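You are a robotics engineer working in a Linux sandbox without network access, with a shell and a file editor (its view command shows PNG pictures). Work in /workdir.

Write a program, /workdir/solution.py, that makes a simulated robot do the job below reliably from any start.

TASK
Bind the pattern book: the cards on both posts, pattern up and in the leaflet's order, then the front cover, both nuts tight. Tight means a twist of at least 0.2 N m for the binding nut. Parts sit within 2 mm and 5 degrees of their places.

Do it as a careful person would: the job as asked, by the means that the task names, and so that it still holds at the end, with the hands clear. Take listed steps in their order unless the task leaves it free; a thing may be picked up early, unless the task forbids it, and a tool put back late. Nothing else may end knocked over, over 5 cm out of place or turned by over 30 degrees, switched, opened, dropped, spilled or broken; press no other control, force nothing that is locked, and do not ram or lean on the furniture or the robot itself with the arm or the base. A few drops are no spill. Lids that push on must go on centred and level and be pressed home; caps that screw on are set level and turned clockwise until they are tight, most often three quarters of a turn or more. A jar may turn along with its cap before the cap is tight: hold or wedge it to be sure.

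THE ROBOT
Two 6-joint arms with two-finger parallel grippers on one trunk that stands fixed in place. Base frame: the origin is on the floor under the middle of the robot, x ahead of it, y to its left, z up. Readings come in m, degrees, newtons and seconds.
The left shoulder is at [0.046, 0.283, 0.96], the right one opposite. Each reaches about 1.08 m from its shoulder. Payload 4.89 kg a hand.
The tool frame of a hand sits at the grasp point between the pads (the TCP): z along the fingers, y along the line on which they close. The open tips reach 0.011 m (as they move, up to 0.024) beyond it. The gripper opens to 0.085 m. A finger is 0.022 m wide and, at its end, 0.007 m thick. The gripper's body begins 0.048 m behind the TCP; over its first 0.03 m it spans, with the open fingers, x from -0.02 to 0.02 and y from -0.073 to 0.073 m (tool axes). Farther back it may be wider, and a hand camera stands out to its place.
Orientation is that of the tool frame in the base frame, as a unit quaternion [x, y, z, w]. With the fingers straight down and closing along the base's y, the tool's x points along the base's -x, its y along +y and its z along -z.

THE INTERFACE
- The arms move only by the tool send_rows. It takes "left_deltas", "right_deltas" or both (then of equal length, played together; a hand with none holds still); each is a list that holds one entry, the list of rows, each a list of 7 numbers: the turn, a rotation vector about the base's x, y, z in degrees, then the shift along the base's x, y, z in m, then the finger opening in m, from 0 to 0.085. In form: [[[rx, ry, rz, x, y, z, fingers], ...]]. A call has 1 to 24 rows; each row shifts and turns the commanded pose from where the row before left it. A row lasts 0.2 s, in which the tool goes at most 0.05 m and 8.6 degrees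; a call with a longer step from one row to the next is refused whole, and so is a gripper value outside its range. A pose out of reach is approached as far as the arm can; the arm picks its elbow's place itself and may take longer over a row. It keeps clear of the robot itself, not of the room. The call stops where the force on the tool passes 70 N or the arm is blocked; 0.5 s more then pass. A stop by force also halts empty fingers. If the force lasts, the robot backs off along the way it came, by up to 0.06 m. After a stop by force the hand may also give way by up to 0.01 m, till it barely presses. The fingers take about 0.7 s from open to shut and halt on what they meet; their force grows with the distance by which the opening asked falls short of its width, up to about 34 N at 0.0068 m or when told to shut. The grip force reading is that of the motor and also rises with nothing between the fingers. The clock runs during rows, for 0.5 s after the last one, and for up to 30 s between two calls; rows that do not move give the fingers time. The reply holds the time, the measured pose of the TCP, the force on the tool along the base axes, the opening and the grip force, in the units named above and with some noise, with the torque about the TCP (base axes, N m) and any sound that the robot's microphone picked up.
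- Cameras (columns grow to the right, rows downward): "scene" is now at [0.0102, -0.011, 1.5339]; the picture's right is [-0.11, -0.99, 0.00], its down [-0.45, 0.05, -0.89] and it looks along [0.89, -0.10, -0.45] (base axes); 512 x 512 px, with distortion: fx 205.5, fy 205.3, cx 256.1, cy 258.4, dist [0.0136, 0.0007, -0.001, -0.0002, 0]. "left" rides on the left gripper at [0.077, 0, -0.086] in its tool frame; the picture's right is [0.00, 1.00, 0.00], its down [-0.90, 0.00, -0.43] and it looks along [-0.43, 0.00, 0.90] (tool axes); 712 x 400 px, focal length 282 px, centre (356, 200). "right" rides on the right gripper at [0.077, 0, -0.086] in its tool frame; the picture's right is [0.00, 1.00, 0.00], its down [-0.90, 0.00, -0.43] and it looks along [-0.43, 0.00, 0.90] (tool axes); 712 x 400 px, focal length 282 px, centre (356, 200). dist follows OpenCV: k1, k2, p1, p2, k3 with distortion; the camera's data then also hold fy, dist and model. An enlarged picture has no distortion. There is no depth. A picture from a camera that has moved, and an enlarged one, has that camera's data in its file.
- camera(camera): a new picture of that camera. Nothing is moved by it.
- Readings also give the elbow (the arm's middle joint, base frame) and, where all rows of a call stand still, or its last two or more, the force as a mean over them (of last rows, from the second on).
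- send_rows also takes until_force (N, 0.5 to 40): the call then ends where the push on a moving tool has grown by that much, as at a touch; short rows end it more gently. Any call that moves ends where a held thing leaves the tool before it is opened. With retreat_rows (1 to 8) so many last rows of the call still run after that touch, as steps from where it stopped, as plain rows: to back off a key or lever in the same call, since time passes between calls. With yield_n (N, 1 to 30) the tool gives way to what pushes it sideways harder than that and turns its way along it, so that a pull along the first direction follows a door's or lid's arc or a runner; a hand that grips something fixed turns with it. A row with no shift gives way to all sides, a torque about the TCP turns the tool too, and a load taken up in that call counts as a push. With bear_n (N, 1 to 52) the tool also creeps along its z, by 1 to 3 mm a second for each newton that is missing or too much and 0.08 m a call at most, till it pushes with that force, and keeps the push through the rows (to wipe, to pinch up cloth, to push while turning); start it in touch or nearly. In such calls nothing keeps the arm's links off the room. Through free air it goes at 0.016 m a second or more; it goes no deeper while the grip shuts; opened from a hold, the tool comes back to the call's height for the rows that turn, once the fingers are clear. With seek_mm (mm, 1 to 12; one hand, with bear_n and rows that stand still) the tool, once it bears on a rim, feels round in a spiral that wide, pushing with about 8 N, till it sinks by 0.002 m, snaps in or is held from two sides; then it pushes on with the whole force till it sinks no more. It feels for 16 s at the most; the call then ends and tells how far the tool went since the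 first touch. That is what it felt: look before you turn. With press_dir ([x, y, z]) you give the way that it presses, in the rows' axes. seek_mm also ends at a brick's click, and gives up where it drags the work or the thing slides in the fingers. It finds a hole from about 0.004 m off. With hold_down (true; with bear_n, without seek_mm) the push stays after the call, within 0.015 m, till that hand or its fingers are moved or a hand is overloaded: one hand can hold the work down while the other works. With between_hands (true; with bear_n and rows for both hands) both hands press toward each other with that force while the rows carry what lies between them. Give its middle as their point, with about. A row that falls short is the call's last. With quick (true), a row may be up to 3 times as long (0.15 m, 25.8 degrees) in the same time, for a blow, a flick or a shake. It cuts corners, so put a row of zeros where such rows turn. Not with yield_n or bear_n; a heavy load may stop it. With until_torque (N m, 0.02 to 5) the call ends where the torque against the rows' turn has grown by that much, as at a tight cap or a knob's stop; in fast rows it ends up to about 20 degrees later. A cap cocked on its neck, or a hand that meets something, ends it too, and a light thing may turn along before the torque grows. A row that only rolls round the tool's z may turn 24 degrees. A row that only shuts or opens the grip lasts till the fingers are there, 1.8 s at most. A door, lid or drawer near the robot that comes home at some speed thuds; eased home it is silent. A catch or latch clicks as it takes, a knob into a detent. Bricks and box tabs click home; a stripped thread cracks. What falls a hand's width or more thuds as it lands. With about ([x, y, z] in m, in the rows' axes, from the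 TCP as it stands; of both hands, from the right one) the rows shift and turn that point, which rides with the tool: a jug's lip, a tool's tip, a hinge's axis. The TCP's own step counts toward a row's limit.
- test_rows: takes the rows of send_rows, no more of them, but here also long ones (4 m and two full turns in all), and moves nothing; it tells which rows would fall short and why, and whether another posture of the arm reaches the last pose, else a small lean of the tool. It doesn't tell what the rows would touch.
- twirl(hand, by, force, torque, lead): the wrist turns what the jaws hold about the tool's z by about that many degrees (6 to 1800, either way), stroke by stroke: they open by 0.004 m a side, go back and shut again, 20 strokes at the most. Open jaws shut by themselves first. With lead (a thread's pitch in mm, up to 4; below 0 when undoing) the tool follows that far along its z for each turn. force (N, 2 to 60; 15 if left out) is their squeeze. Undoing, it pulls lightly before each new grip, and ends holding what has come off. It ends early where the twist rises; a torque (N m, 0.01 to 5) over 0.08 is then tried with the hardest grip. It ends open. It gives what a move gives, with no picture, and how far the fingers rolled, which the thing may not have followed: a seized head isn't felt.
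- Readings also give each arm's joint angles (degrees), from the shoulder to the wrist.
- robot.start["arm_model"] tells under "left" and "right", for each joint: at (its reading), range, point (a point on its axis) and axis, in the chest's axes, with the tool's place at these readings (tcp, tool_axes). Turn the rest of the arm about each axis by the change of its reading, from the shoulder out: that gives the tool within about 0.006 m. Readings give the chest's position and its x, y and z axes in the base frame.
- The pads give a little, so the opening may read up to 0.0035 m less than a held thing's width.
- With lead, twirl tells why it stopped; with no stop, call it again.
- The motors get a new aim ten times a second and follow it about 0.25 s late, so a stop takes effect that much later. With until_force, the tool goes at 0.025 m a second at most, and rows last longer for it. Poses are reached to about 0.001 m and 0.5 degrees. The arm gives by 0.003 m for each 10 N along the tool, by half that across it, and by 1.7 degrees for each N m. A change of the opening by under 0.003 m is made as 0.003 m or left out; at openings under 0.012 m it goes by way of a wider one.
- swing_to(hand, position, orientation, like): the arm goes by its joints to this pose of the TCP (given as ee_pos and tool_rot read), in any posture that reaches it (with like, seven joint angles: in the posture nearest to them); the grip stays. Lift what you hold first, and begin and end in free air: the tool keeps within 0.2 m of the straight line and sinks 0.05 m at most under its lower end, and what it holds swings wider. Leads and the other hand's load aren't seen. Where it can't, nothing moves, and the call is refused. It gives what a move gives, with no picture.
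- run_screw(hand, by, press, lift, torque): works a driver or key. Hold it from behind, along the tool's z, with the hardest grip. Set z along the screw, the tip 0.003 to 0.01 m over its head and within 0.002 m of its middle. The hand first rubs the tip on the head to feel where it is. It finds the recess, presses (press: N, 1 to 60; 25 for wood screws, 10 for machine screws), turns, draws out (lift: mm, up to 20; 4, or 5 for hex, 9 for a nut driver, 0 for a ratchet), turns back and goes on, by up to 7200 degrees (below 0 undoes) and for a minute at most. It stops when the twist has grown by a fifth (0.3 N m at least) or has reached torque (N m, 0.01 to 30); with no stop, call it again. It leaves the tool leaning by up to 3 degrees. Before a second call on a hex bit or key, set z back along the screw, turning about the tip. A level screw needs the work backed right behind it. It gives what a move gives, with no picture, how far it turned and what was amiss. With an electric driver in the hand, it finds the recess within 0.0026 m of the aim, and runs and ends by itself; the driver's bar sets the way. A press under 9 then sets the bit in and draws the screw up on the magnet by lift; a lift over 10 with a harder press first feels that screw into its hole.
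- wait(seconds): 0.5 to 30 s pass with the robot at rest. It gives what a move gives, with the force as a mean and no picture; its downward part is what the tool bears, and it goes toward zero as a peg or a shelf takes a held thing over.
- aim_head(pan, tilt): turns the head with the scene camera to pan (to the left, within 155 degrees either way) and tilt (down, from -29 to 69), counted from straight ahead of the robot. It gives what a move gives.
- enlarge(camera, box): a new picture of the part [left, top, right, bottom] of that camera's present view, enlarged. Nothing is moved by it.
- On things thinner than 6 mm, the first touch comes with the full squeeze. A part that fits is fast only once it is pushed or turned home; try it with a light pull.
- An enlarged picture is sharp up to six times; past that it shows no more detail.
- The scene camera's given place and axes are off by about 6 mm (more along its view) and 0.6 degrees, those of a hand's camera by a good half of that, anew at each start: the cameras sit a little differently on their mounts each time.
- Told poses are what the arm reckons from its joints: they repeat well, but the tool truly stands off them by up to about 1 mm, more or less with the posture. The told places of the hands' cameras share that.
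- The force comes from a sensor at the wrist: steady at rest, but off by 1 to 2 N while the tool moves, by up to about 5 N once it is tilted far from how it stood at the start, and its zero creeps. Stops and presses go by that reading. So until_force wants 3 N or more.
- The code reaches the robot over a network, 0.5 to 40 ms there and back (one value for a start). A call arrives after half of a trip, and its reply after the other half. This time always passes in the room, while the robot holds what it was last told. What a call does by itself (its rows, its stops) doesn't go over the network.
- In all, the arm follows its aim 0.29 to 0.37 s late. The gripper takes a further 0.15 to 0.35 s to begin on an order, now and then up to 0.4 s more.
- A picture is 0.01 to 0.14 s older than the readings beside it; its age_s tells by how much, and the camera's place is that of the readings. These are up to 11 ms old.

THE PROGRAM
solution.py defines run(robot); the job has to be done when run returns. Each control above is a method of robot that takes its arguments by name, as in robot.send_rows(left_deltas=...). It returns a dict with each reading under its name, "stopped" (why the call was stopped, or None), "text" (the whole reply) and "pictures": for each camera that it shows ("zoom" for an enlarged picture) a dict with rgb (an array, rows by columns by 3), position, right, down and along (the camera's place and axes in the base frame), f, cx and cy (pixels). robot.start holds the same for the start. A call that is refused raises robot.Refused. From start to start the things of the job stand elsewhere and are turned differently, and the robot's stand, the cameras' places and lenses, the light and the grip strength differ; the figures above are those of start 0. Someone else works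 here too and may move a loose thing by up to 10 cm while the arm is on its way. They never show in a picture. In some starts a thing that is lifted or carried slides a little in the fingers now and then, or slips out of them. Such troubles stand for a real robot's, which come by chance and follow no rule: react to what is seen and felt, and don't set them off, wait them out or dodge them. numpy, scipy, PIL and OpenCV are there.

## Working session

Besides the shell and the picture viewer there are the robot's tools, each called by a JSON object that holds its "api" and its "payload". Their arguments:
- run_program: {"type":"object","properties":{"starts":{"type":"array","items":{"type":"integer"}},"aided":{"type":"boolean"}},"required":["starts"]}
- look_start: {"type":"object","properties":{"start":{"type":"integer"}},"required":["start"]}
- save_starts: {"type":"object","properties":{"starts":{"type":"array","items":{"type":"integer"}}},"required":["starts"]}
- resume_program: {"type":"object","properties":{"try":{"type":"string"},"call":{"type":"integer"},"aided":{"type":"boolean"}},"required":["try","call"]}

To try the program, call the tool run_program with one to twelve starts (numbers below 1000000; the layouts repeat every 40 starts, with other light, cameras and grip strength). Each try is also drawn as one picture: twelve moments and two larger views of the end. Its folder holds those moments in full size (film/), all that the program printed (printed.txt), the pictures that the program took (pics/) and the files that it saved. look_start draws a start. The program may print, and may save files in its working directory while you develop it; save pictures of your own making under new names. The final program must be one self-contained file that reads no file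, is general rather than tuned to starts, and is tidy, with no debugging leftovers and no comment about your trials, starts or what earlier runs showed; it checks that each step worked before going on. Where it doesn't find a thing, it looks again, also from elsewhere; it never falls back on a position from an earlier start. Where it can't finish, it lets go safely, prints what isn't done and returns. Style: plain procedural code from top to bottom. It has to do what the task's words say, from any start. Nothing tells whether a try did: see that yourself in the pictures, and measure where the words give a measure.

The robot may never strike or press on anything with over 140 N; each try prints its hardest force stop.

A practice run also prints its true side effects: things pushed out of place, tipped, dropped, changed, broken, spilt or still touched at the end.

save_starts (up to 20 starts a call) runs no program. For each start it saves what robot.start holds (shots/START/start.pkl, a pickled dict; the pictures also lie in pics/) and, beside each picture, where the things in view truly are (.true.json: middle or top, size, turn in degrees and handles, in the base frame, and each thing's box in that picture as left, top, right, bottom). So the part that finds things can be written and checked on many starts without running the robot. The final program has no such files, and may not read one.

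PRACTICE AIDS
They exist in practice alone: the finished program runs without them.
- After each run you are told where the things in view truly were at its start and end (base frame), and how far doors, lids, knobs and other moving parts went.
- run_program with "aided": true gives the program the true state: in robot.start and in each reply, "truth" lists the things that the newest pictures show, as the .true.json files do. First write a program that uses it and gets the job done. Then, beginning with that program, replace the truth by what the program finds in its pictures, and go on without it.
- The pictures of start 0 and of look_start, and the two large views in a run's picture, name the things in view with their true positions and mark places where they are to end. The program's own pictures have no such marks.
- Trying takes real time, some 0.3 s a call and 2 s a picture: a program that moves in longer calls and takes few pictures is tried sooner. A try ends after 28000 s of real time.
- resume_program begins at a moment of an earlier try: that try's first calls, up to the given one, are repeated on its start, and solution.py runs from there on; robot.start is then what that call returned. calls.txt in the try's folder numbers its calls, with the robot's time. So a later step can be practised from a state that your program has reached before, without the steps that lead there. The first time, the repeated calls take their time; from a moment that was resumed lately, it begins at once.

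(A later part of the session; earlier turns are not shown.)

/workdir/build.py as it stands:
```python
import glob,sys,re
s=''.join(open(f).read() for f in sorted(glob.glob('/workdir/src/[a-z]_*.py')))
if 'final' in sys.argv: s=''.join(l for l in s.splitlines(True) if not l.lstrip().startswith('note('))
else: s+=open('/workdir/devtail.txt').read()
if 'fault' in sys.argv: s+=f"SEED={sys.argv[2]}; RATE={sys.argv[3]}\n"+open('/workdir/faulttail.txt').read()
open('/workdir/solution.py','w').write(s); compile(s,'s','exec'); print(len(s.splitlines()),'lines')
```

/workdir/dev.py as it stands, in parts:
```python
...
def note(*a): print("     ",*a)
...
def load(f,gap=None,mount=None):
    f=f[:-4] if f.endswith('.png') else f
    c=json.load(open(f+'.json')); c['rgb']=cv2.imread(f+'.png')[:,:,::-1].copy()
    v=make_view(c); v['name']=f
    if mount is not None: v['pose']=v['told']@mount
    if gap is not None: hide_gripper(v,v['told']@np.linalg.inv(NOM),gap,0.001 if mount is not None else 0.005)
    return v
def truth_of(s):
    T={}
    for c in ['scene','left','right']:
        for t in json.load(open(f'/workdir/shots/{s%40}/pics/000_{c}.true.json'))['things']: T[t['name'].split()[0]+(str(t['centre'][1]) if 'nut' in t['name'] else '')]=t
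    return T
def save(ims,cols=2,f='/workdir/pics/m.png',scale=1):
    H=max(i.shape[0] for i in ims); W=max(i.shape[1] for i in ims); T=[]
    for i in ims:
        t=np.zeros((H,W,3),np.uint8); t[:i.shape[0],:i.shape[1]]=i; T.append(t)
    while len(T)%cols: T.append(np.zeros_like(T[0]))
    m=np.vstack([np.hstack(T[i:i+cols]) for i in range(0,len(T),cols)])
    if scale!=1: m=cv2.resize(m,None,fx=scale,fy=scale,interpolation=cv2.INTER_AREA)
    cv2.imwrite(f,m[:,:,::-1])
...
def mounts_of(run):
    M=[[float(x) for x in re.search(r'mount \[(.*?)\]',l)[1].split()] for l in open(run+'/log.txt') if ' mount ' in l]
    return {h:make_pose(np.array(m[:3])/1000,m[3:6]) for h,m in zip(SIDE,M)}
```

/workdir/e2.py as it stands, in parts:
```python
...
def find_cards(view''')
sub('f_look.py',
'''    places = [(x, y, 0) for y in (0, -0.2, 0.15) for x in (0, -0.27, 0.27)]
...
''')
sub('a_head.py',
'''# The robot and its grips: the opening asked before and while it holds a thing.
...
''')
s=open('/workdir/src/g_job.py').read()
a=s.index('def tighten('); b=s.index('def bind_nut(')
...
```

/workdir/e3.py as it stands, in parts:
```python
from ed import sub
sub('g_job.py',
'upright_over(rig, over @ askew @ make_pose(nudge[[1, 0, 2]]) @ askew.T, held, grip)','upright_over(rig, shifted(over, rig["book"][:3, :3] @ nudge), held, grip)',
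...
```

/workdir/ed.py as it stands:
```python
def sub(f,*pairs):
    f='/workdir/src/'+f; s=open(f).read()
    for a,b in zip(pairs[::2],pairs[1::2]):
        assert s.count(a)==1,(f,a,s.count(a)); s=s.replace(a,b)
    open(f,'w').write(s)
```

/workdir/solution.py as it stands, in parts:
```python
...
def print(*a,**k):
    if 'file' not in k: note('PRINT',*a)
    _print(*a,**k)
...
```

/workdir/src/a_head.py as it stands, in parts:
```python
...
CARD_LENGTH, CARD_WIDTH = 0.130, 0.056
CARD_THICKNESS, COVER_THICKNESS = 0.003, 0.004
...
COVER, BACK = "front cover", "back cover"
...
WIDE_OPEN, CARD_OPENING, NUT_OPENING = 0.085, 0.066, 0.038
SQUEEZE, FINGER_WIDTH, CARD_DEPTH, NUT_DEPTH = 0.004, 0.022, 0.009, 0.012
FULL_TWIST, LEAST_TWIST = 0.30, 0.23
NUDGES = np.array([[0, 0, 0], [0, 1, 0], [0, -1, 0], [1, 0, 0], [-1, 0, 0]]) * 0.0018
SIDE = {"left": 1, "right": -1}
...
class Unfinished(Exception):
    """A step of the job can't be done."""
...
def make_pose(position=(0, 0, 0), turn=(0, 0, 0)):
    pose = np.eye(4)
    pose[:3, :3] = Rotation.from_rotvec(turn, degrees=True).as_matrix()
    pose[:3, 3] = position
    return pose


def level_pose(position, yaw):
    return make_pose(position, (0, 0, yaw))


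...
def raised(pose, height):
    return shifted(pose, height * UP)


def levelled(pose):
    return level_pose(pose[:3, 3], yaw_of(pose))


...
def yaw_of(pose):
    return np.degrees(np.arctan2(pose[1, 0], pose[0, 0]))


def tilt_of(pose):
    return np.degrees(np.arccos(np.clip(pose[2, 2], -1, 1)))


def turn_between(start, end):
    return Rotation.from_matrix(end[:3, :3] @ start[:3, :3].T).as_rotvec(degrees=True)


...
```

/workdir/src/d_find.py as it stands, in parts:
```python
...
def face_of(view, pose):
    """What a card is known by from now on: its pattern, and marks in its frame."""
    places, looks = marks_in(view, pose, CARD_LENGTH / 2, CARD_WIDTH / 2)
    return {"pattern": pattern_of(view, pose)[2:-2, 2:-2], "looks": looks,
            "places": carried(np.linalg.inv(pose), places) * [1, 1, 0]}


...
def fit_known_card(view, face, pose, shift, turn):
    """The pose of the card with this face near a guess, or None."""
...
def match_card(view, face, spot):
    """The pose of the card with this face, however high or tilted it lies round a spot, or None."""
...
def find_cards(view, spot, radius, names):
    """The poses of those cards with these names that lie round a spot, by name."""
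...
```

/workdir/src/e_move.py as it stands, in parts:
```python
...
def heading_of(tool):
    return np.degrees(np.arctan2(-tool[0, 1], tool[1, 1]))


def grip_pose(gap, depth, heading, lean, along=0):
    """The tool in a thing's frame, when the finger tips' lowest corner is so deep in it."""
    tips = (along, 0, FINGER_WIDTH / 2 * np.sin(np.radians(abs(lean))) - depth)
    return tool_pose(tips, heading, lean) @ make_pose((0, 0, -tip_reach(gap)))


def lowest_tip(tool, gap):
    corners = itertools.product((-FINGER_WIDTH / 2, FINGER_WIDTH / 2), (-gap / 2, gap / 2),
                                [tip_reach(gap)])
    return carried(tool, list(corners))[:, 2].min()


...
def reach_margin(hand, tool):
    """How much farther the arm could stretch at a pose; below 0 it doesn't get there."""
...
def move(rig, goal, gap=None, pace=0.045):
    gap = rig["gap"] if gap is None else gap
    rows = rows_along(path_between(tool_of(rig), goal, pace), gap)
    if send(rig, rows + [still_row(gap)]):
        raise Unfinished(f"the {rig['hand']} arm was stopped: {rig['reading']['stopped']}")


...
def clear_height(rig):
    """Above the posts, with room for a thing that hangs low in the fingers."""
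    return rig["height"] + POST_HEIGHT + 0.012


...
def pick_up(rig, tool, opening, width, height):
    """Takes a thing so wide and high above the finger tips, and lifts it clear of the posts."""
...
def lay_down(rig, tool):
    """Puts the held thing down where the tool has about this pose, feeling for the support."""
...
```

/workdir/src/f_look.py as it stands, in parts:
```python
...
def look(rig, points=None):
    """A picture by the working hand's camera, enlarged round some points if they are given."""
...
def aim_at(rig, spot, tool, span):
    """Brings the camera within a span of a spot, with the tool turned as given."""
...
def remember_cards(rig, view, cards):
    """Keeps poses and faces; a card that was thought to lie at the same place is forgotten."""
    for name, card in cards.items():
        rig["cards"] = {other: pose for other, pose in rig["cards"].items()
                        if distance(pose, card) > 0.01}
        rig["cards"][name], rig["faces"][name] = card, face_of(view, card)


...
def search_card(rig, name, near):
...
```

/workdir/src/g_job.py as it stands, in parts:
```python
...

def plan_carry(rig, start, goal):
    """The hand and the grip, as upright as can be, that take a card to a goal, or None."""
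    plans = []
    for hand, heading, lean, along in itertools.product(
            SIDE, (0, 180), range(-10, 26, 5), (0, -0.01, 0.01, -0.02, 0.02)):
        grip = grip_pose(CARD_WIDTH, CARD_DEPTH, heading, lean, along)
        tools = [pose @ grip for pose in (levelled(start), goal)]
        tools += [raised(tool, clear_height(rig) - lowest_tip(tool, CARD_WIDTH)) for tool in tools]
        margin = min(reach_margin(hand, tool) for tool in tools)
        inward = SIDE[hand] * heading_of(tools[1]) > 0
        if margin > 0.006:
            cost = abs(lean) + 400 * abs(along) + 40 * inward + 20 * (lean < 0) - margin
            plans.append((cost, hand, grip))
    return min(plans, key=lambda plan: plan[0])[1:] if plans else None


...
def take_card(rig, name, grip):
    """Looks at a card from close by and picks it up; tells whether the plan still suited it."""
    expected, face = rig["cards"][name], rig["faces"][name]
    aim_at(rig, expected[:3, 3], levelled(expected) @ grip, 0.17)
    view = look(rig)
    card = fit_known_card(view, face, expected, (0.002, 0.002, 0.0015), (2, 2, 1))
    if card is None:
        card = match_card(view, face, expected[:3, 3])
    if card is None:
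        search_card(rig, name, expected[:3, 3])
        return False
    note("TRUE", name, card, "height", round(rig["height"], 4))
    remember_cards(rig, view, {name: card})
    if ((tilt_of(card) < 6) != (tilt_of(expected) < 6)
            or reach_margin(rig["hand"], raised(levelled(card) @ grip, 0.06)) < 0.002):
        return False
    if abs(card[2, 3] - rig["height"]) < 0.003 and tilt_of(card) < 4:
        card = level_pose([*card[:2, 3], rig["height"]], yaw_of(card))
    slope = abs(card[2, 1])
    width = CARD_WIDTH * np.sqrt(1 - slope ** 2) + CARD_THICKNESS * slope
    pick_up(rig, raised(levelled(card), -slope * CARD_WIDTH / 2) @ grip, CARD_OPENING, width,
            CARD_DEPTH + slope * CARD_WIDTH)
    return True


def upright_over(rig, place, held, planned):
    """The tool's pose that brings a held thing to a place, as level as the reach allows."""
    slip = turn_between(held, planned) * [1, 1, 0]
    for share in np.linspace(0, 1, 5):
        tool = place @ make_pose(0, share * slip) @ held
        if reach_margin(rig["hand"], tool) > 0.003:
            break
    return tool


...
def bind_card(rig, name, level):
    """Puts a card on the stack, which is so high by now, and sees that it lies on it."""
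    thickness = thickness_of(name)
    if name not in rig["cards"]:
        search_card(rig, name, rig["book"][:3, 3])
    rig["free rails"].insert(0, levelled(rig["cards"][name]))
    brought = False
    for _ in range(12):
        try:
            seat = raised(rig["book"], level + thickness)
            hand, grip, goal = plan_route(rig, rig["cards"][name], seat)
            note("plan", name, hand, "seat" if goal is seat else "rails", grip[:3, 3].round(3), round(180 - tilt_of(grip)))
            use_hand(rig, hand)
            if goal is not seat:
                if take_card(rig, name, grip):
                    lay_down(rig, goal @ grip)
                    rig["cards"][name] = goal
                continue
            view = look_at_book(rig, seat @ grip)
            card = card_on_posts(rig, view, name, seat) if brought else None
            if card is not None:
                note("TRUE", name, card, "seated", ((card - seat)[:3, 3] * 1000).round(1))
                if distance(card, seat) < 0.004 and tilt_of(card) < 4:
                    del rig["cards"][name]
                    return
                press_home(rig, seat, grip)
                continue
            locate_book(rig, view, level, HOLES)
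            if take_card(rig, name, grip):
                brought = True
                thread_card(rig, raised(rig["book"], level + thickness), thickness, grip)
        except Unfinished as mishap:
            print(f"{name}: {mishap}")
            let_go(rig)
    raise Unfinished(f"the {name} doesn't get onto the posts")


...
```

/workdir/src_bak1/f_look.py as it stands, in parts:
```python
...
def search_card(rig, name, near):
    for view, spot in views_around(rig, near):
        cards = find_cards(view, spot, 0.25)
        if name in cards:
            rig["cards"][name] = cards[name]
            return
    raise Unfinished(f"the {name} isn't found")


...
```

```bash
cd /workdir; grep -h INJECTED runs/017_*/log.txt | cut -c13-200; for s in 55 62 67 43; do echo == $s; tac runs/017_start$s/log.txt | awk '{print} /INJECTED/{exit}' | tac | grep -v '   name\|   card\|label\|book\| like' | head -14 | cut -c1-150; done
```

```text
INJECTED at [0.9   0.083 0.826] [('purple', [0.901, 0.08, 0.769], -90.0, 0), ('blue p', [0.902, 0.08, 0.772], -90.0, 0)]
INJECTED at [0.9   0.081 0.824] [('blue p', [0.902, 0.08, 0.772], -90.0, 0), ('green ', [0.901, 0.08, 0.775], -90.0, 0)]
INJECTED at [0.931 0.246 0.822] [('red pa', [0.931, 0.245, 0.762], -90.0, 0)]
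INJECTED at [0.909 0.122 0.837] [('orange', [0.901, 0.08, 0.781], -90.0, 0), ('red pa', [0.907, 0.127, 0.8], -91.0, 36)]
INJECTED at [ 0.831 -0.035  0.838] [('black ', [0.83, -0.035, 0.762], -90.0, 0)]
INJECTED at [0.92  0.334 0.838] [('purple', [0.925, 0.394, 0.764], -89.0, 3), ('red pa', [0.931, 0.295, 0.762], -90.0, 0)]
INJECTED at [0.83  0.296 0.838] [('green ', [0.83, 0.295, 0.762], -91.0, 0)]
INJECTED at [0.901 0.131 0.837] [('blue p', [0.901, 0.131, 0.772], -90.0, 0), ('green ', [0.872, 0.196, 0.775], -90.0, 26)]
INJECTED at [0.801 0.08  0.807] [('black ', [0.8, 0.08, 0.766], -90.0, 0)]
INJECTED at [0.8   0.081 0.837] [('red pa', [0.8, 0.079, 0.784], -90.0, 0), ('front ', [0.785, 0.043, 0.787], -92.0, 0)]
INJECTED at [0.863 0.302 0.836] [('purple', [0.866, 0.354, 0.765], -89.0, 0), ('red pa', [0.881, 0.345, 0.762], -90.0, 0)]
INJECTED at [0.866 0.263 0.836] [('red pa', [0.874, 0.31, 0.762], -90.0, 7)]
INJECTED at [0.755 0.141 0.84 ] [('bindin', [0.757, 0.207, 0.76], 38.0, 0), ('bindin', [0.755, 0.141, 0.76], -89.0, 0)]
INJECTED at [ 0.809 -0.002  0.836] [('blue p', [0.812, -0.03, 0.77], -90.0, 4)]
INJECTED at [0.801 0.081 0.812] [('blue p', [0.802, 0.081, 0.772], -90.0, 0), ('green ', [0.801, 0.08, 0.775], -90.0, 0)]
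INJECTED at [ 0.829 -0.087  0.837] [('yellow', [0.829, -0.085, 0.762], -89.0, 0)]
INJECTED at [ 0.731 -0.246  0.806] [('front ', [0.731, -0.245, 0.763], -91.0, 0)]
INJECTED at [0.837 0.147 0.837] [('purple', [0.851, 0.18, 0.769], -90.0, 0), ('blue p', [0.828, 0.123, 0.772], -91.0, 0)]
INJECTED at [0.824 0.068 0.836] [('front ', [0.81, -0.006, 0.762], -88.0, 14)]
INJECTED at [0.815 0.028 0.836] [('front ', [0.811, -0.017, 0.762], -89.0, 14)]
INJECTED at [0.799 0.032 0.836] [('black ', [0.8, 0.029, 0.766], -89.0, 0)]
INJECTED at [ 0.817 -0.132  0.835] [('blue p', [0.823, -0.19, 0.765], -89.0, 0), ('yellow', [0.831, -0.135, 0.762], -90.0, 0)]
INJECTED at [0.815 0.074 0.841] [('bindin', [0.792, 0.047, 0.797], -90.0, 0)]
INJECTED at [0.852 0.18  0.823] [('black ', [0.851, 0.18, 0.766], -90.0, 0), ('purple', [0.851, 0.18, 0.769], -90.0, 0)]
INJECTED at [0.851 0.191 0.809] [('green ', [0.85, 0.181, 0.775], -90.0, 0), ('yellow', [0.851, 0.181, 0.778], -90.0, 0)]
INJECTED at [0.851 0.18  0.817] [('orange', [0.85, 0.18, 0.781], -90.0, 0), ('red pa', [0.851, 0.181, 0.784], -90.0, 0)]
INJECTED at [ 0.797 -0.054  0.836] [('front ', [0.785, -0.117, 0.763], -90.0, 0)]
INJECTED at [0.756 0.219 0.826] [('bindin', [0.756, 0.219, 0.76], -97.0, 0)]
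== 55
 155  230.9 INJECTED at [0.901 0.131 0.837] [('blue p', [0.901, 0.131, 0.772], -90.0, 0), ('green ', [0.872, 0.196, 0.775], -90.0, 26)]
 155  230.9 PRINT green: the left arm was stopped: injected drop
 156  232.2 plan green left seat [0.    0.    0.011] 0
 160  237.1 match 108 28 15
 160  237.1 TRUE green green  err [-3.   5.4  3.3] yaw 0.7 tilt 23.8/26 height 0.7657
 160  237.1 plan green left rails [0.    0.    0.011] 0
 162  239.9 TRUE green green  err [-0.6  1.3 -1.7] yaw -0.2 tilt 24.7/26 height 0.7657
 167  248.6 gripped 0.0479 0.8 [0.1, -0.4, 2.4]
 167  248.6 PRINT green: the fingers didn't close on the thing
 169  251.4 plan green left rails [0.    0.    0.011] 0
 171  253.4 TRUE green green  err [-0.6  1.4 -1.3] yaw 0.4 tilt 24.2/26 height 0.7657
 176  261.3 gripped 0.0484 0.4 [-0.4, -0.6, 1.4]
 176  261.3 PRINT green: the fingers didn't close on the thing
 178  264.1 plan green left rails [0.    0.    0.011] 0
== 62
 181  287.2 INJECTED at [0.8   0.081 0.837] [('red pa', [0.8, 0.079, 0.784], -90.0, 0), ('front ', [0.785, 0.043, 0.787], -92.0, 0)]
 181  287.2 PRINT front cover: the right arm was stopped: injected drop
 182  288.6 plan front cover right seat [0.    0.    0.011] 0
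 186  293.6 match 96 10 4
 188  297.6 match 96 9 4
 192  305.3 match 96 13 7
 198  313.4 match 96 10 4
 200  316.6 match 96 29 18
 204  321.3 match 96 31 23
 204  321.3 TRUE found front  err [ 0.3  0.7 -1.4] yaw 0.5 tilt 2.0/0
 204  321.3 plan front cover left seat [0.    0.    0.011] 0
 209  331.3 TRUE front cover front  err [ 0.1 -1.3 -0.3] yaw -0.1 tilt 1.2/0 height 0.7647
 214  337.7 gripped 0.0533 4.4 [6.4, 0.5, 5.4]
 214  337.7 PRINT front cover: the fingers didn't close on the thing
== 67
 269  402.6 INJECTED at [0.815 0.028 0.836] [('front ', [0.811, -0.017, 0.762], -89.0, 14)]
 269  402.6 PRINT front cover: the left arm was stopped: injected drop
 270  403.8 plan front cover left seat [-0.01   0.     0.011] 0
 274  409.6 match 80 9 4
 277  417.1 match 80 43 32
 277  417.1 TRUE found front  err [ 6.4  1.1 -7.7] yaw 3.6 tilt 21.3/14
 277  417.1 plan front cover right rails [0.    0.    0.011] 0
 279  421.2 match 103 42 24
 281  425.6 match 103 55 38
 281  425.6 TRUE found front  err [ 4.4  0.5 -1.1] yaw -0.6 tilt 24.0/14
 281  425.6 plan front cover right rails [0.    0.    0.011] 0
 283  429.8 match 111 36 25
 285  433.8 match 111 61 46
 285  433.8 TRUE found front  err [ 4.3  0.2 -1.3] yaw -0.6 tilt 23.8/14
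== 43
 220  345.2 INJECTED at [0.909 0.122 0.837] [('orange', [0.901, 0.08, 0.781], -90.0, 0), ('red pa', [0.907, 0.127, 0.8], -91.0, 36)]
 220  345.2 PRINT red: the left arm was stopped: injected drop
 221  346.5 plan red left seat [0.    0.    0.011] 0
 225  350.9 match 99 15 9
 227  355.1 match 99 13 11
 227  355.1 TRUE found red pa err [-1.3  1.5  2.2] yaw 1.1 tilt 35.7/36
 227  355.1 plan red left rails [0.    0.    0.011] 0
 229  359.4 TRUE red red pa err [-0.4 -0.3 -0.4] yaw 0.6 tilt 34.2/36 height 0.7655
 234  369.5 gripped 0.0444 1.2 [-1.0, -1.2, 3.0]
 234  369.5 PRINT red: the fingers didn't close on the thing
 236  372.0 plan red left rails [0.    0.    0.011] 0
 238  373.5 TRUE red red pa err [ 0.3 -0.3 -0.4] yaw -0.4 tilt 34.8/36 height 0.7655
 243  383.5 gripped 0.0448 0.5 [-0.7, -0.4, 2.9]
 243  383.5 PRINT red: the fingers didn't close on the thing
```

```bash
cd /workdir && cat > t8.py <<'EOF'
from dev import *
ims=[]
for s in (55,43,62,67):
    f=[x for x in sorted(glob.glob(f'runs/017_start{s}/pics/*.png')) if 'zoom' not in x and 'scene' not in x]
    ims.append(cv2.imread(f[-1])[:,:,::-1])
save(ims,cols=2)
EOF
python3 t8.py
```

```text
(no output)
```

View /workdir/pics/m.png

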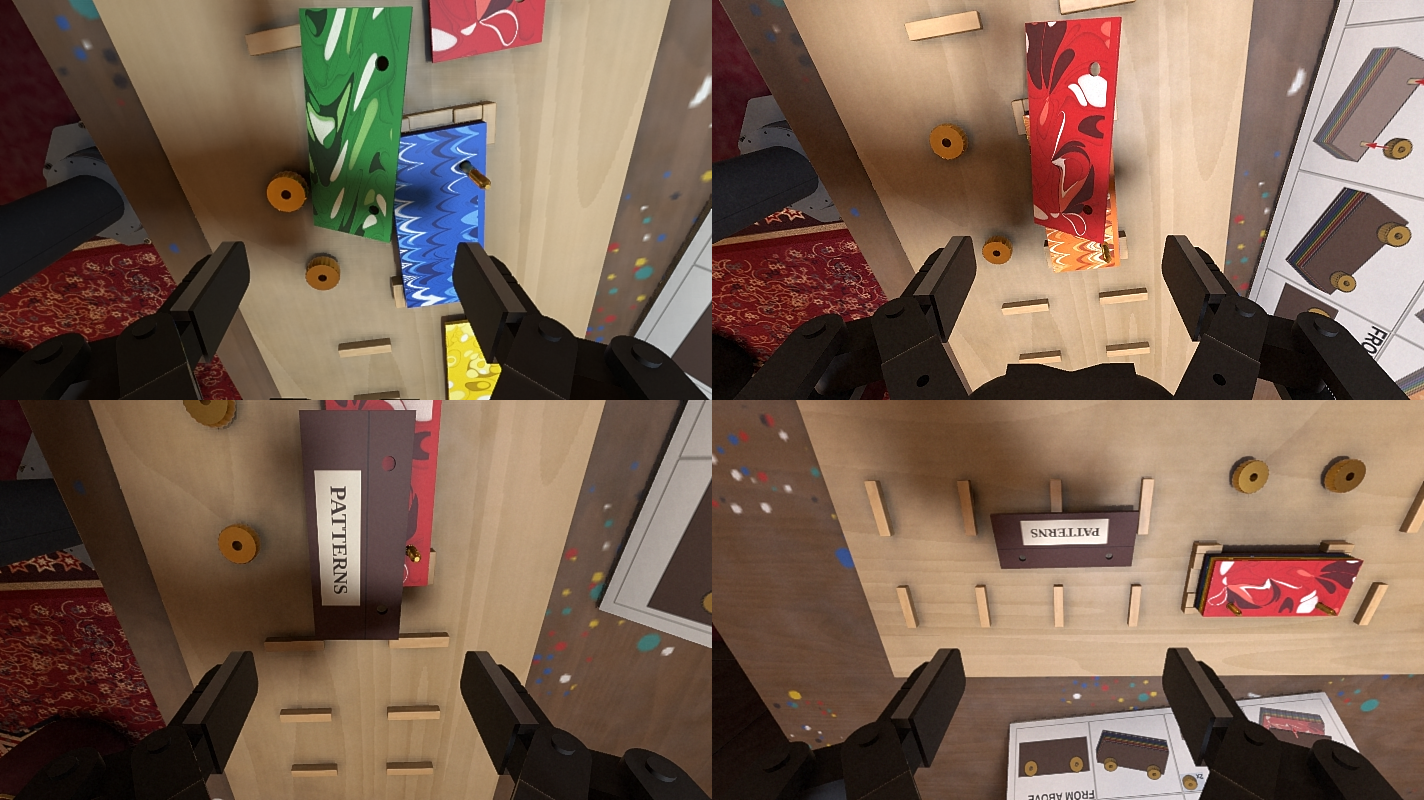

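```bash
cd /workdir && cat > e4.py <<'EOF'
from ed import sub
sub('f_look.py',
'''    """Keeps poses and faces; a card that was thought to lie at the same place is forgotten."""
''','''    """Keeps poses, and the faces of level cards; another card at the same place is forgotten."""
''',
'''        rig["cards"][name], rig["faces"][name] = card, face_of(view, card)
''','''        rig["cards"][name] = card
        if name not in rig["faces"] or tilt_of(card) < 3:
            rig["faces"][name] = face_of(view, card)
''')
sub('a_head.py',
'''NUDGES = ''','''ASKEW = 6
OTHER_GRIPS = [(along, share) for share in (1, 0, 0.5) for along in (0.035, 0, -0.035)]
NUDGES = ''')
s=open('/workdir/src/g_job.py').read()
a=s.index('def plan_carry('); b=s.index('def upright_over(')
s=s[:a]+'''def grip_site(card, along, share):
    """The frame in which a card is gripped: so far along it, with a share of its tilt, and as
    low as its lower edge. Also tells how steeply the card lies across that frame."""
    point = card @ make_pose((along, 0, 0))
    level = level_pose(0, yaw_of(card))
    site = make_pose(point[:3, 3], share * turn_between(level, card)) @ level
    slope = abs(site[:3, 2] @ card[:3, 1])
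    return site @ make_pose((0, 0, share * CARD_DEPTH / 3 - slope * CARD_WIDTH / 2)), slope


def plan_carry(rig, start, goal):
    """The hand and the grip, as upright as can be, that take a card to a goal, or None."""
    plans = []
    for hand, heading, lean, along in itertools.product(
            SIDE, (0, 180), range(-10, 26, 5), (0, -0.01, 0.01, -0.02, 0.02)):
        grip = grip_pose(CARD_WIDTH, CARD_DEPTH, heading, lean, along)
        tools = [start @ grip, goal @ grip]
        tools += [raised(tool, clear_height(rig) - lowest_tip(tool, CARD_WIDTH)) for tool in tools]
        margin = min(reach_margin(hand, tool) for tool in tools)
        inward = SIDE[hand] * heading_of(tools[1]) > 0
        if margin > 0.006:
            cost = abs(lean) + 400 * abs(along) + 40 * inward + 20 * (lean < 0) - margin
            plans.append((cost, hand, grip))
    return min(plans, key=lambda plan: plan[0])[1:] if plans else None


def plan_route(rig, card, seat, misses):
    """Hand, grip, grip site and goal of a card's next move.

    The goal is its seat, or free rails if it has to change hands or lies awkwardly; after
    each miss such a card is gripped in another way, first at the end away from the book."""
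    plain = tilt_of(card) < ASKEW and misses < 2
    along, share = (0, 0) if plain else OTHER_GRIPS[misses % len(OTHER_GRIPS)]
    along *= 1 if (card - seat)[:3, 3] @ card[:3, 0] > 0 else -1
    for goal in [seat] * plain + rig["free rails"]:
        plan = plan_carry(rig, grip_site(card, along, share)[0], grip_site(goal, along, 0)[0])
        if plan and (goal is seat or not plain or plan_carry(rig, goal, seat)):
            return *plan, (along, share), goal
    raise Unfinished("the card lies out of reach")


def take_card(rig, name, grip, way):
    """Looks at a card from close by and picks it up; tells whether the plan still suited it."""
    expected, face = rig["cards"][name], rig["faces"][name]
    aim_at(rig, expected[:3, 3], levelled(expected) @ grip, 0.18)
    view = look(rig)
    card = fit_known_card(view, face, expected, (0.002, 0.002, 0.0015), (2, 2, 1))
    if card is None or tilt_of(card) > ASKEW:
        card = match_card(view, face, expected[:3, 3]) if card is None else card
    if card is None:
        search_card(rig, name, expected[:3, 3])
        return False
    note("TRUE", name, card, "height", round(rig["height"], 4))
    remember_cards(rig, view, {name: card})
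    if abs(card[2, 3] - rig["height"]) < 0.003 and tilt_of(card) < 4:
        card = level_pose([*card[:2, 3], rig["height"]], yaw_of(card))
    site, slope = grip_site(card, *way)
    if ((tilt_of(card) < ASKEW) != (tilt_of(expected) < ASKEW)
            or reach_margin(rig["hand"], raised(site @ grip, 0.04)) < 0.002):
        return False
    width = CARD_WIDTH * np.sqrt(1 - slope ** 2) + CARD_THICKNESS * slope
    pick_up(rig, site @ grip, CARD_OPENING, width, CARD_DEPTH + slope * CARD_WIDTH)
    return True


'''+s[b:]
open('/workdir/src/g_job.py','w').write(s)
sub('g_job.py',
'''    if card is None or tilt_of(card) > ASKEW:
        card = match_card(view, face, expected[:3, 3]) if card is None else card
''','''    if card is None:
        card = match_card(view, face, expected[:3, 3])
''',
'''    brought = False
    for _ in range(12):
''','''    brought, misses = False, 0
    for _ in range(24):
''',
'''            hand, grip, goal = plan_route(rig, rig["cards"][name], seat)
            note("plan", name, hand, "seat" if goal is seat else "rails", grip[:3, 3].round(3), round(180 - tilt_of(grip)))
''','''            hand, grip, way, goal = plan_route(rig, rig["cards"][name], seat, misses)
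            note("plan", name, hand, "seat" if goal is seat else "rails", way, grip[:3, 3].round(3), round(180 - tilt_of(grip)))
''',
'''                if take_card(rig, name, grip):
                    lay_down(rig, goal @ grip)
                    rig["cards"][name] = goal
''','''                if take_card(rig, name, grip, way):
                    lay_down(rig, grip_site(goal, way[0], 0)[0] @ grip)
                    rig["cards"][name], misses = goal, 0
''',
'''            if take_card(rig, name, grip):
                brought = True
''','''            if take_card(rig, name, grip, way):
                brought, misses = True, -1
''',
'''            print(f"{name}: {mishap}")
''','''            print(f"{name}: {mishap}")
            misses += 1
''')
EOF
python3 e4.py; cat > t11.py <<'EOF'
from dev import *
R='runs/017_start67'; s=67; M=mounts_of(R); T=truth_of(s)
F=[x for x in sorted(glob.glob(R+'/pics/*.png')) if 'zoom' not in x and 'scene' not in x]
G=[x for x in F if 'right' in x]
import dev; n0=dev.note; dev.note=lambda *a:None
v=load(G[4],0.085,M['right']); C=find_cards(v,[0.83,-0.02,0.764],0.3,[COVER]); face=face_of(v,C[COVER]); dev.note=n0
for f in F[-4:]:
    w=load(f,0.085,M['left' if 'left' in f else 'right']); print(f); p=match_card(w,face,np.array([0.811,-0.017,0.764]))
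EOF
python3 t11.py
```

```text
runs/017_start67/pics/319_right.png
      match 103 41 27
         card [ 0.8121 -0.017   0.764 ] -89.0 14.6 0.93 0.82
      like 0.86
runs/017_start67/pics/321_right.png
      match 103 66 57
         card [ 0.8154 -0.0165  0.7629] -89.7 23.9 0.82 0.65
      like 0.54
runs/017_start67/pics/323_right.png
      match 103 46 30
         card [ 0.8159 -0.0177  0.7589] -88.9 27.5 0.79 0.28
runs/017_start67/pics/325_right.png
      match 103 56 47
         card [ 0.8153 -0.0168  0.7628] -89.5 23.8 0.82 0.67
      like 0.56
```

```bash
cd /workdir && cat > e5.py <<'EOF'
from ed import sub
sub('g_job.py','brought, misses = True, -1','brought, misses = True, 0','OTHER_GRIPS[misses % len(OTHER_GRIPS)]','OTHER_GRIPS[max(0, misses - 1) % len(OTHER_GRIPS)]')
EOF
python3 e5.py; for s in 64 65 68 72; do awk '/   tw/{printf "%s ",$4} / tight \[/{print "\n" $0}' runs/017_start$s/log.txt | cut -c1-200; done; grep -h 'over seat\|lowered 0' runs/017_start68/log.txt | cut -c1-130; grep -h ' book' runs/017_start68/log.txt | cut -c1-100; python3 build.py fault 0 0.35
```

```text
0.08 0.09 0.09 0.12 0.16 0.16 0.17 0.18 0.22 0.24 0.24 0.24 0.28 0.2 0.38 0.36 
 350  531.8 tight [0.24 0.28 0.36 0.38] 16 30.6 [-0.1, 0.2, -0.6]
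0.17 0.19 0.18 0.22 0.24 0.26 0.29 0.27 0.31 0.3 
 441  710.7 tight [0.27 0.29 0.3  0.31] 10 30.7 [-0.5, 0.3, -0.3]
0.14 0.14 0.18 0.19 0.22 0.2 0.24 0.3 0.29 0.32 0.33 
 333  554.4 tight [0.29 0.3  0.32 0.33] 11 27.8 [0.4, -3.0, 0.5]
0.13 0.14 0.2 0.2 0.22 0.23 0.27 0.3 0.32 0.35 
 429  745.5 tight [0.27 0.3  0.32 0.35] 10 27.9 [0.3, -0.4, -0.2]
0.16 0.14 0.18 0.18 0.25 0.23 0.23 0.29 0.29 0.29 0.31 0.35 
 345  589.2 tight [0.29 0.29 0.31 0.35] 12 29.6 [-0.3, 2.8, 0.8]
0.13 0.15 0.18 0.18 0.2 0.18 0.19 0.16 0.13 0.09 0.07 0.0 0.11 0.16 0.23 0.27 0.28 0.28 0.33 0.35 
 448  789.9 tight [0.28 0.28 0.33 0.35] 20 29.7 [0.3, -1.1, 0.0]
0.12 0.12 0.13 0.12 0.16 0.17 0.23 0.21 0.23 0.29 0.31 0.29 0.32 
 309  472.2 tight [0.29 0.29 0.31 0.32] 13 33.0 [-0.3, 3.0, -0.1]
0.14 0.13 0.14 0.16 0.15 0.13 0.12 0.2 0.2 0.22 0.23 0.28 0.28 0.32 0.33 
 421  672.4 tight [0.28 0.28 0.32 0.33] 15 32.6 [0.4, 0.1, -0.9]
 269  418.9 lowered 0.0114 [-0.1, 0.1, 1.6]
 275  428.3 TRUE binding bindin err [-1.3  1.5 -0.4] yaw 132.0 tilt 0.0/0 over seat [-0.4 -0.8  6.3]
 350  594.0 TRUE binding bindin err [-1.6  0.7  0.2] yaw 57.0 tilt 0.0/0 over seat [ 0.4 -0.6  0.8]
 367  623.1 lowered 0.0129 [0.3, -1.0, 0.8]
 373  632.2 TRUE binding bindin err [ 0.3 -0.6 -1.5] yaw -147.0 tilt 0.0/0 over seat [1.3 0.8 4.7]
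 453  794.6 TRUE binding bindin err [ 0.5  0.  -1.2] yaw 145.0 tilt 0.0/0 over seat [ 0.4  0.3 -1. ]
  30   52.2    book [0.8012 0.0304 0.7639] -89.71 0.82
  32   53.8    book [0.8015 0.0305 0.7636] -89.64 0.81
  51   83.5    book [0.7998 0.032  0.7643] -89.77 0.8
  65  103.1    book [0.7995 0.0311 0.764 ] -89.44 0.82
  75  123.7    book [0.7993 0.0315 0.7646] -89.63 0.83
  95  155.8    book [0.8011 0.0303 0.7642] -89.79 0.89
 109  174.4    book [0.8009 0.0302 0.7635] -89.79 0.88
 120  192.4    book [0.7996 0.0304 0.7634] -90.07 0.89
 139  223.7    book [0.7983 0.0315 0.7646] -89.94 0.83
 158  254.9    book [0.7994 0.0303 0.7638] -90.09 0.85
 178  286.0    book [0.7972 0.0307 0.7644] -88.51 0.66
 197  312.2    book [0.7984 0.0316 0.7646] -89.68 0.64
 216  341.6    book [0.7998 0.031  0.7628] -89.88 0.81
 237  372.4    book [0.7979 0.0311 0.764 ] -90.1 0.72
 254  393.5    book [0.7979 0.0313 0.7639] -90.11 0.76
 354  601.7    book [0.799  0.0297 0.7643] -90.03 0.73
 454  798.7 PRINT The book is bound: black, purple, blue, green, yellow, orange, red, front cover, b
1361 lines
```

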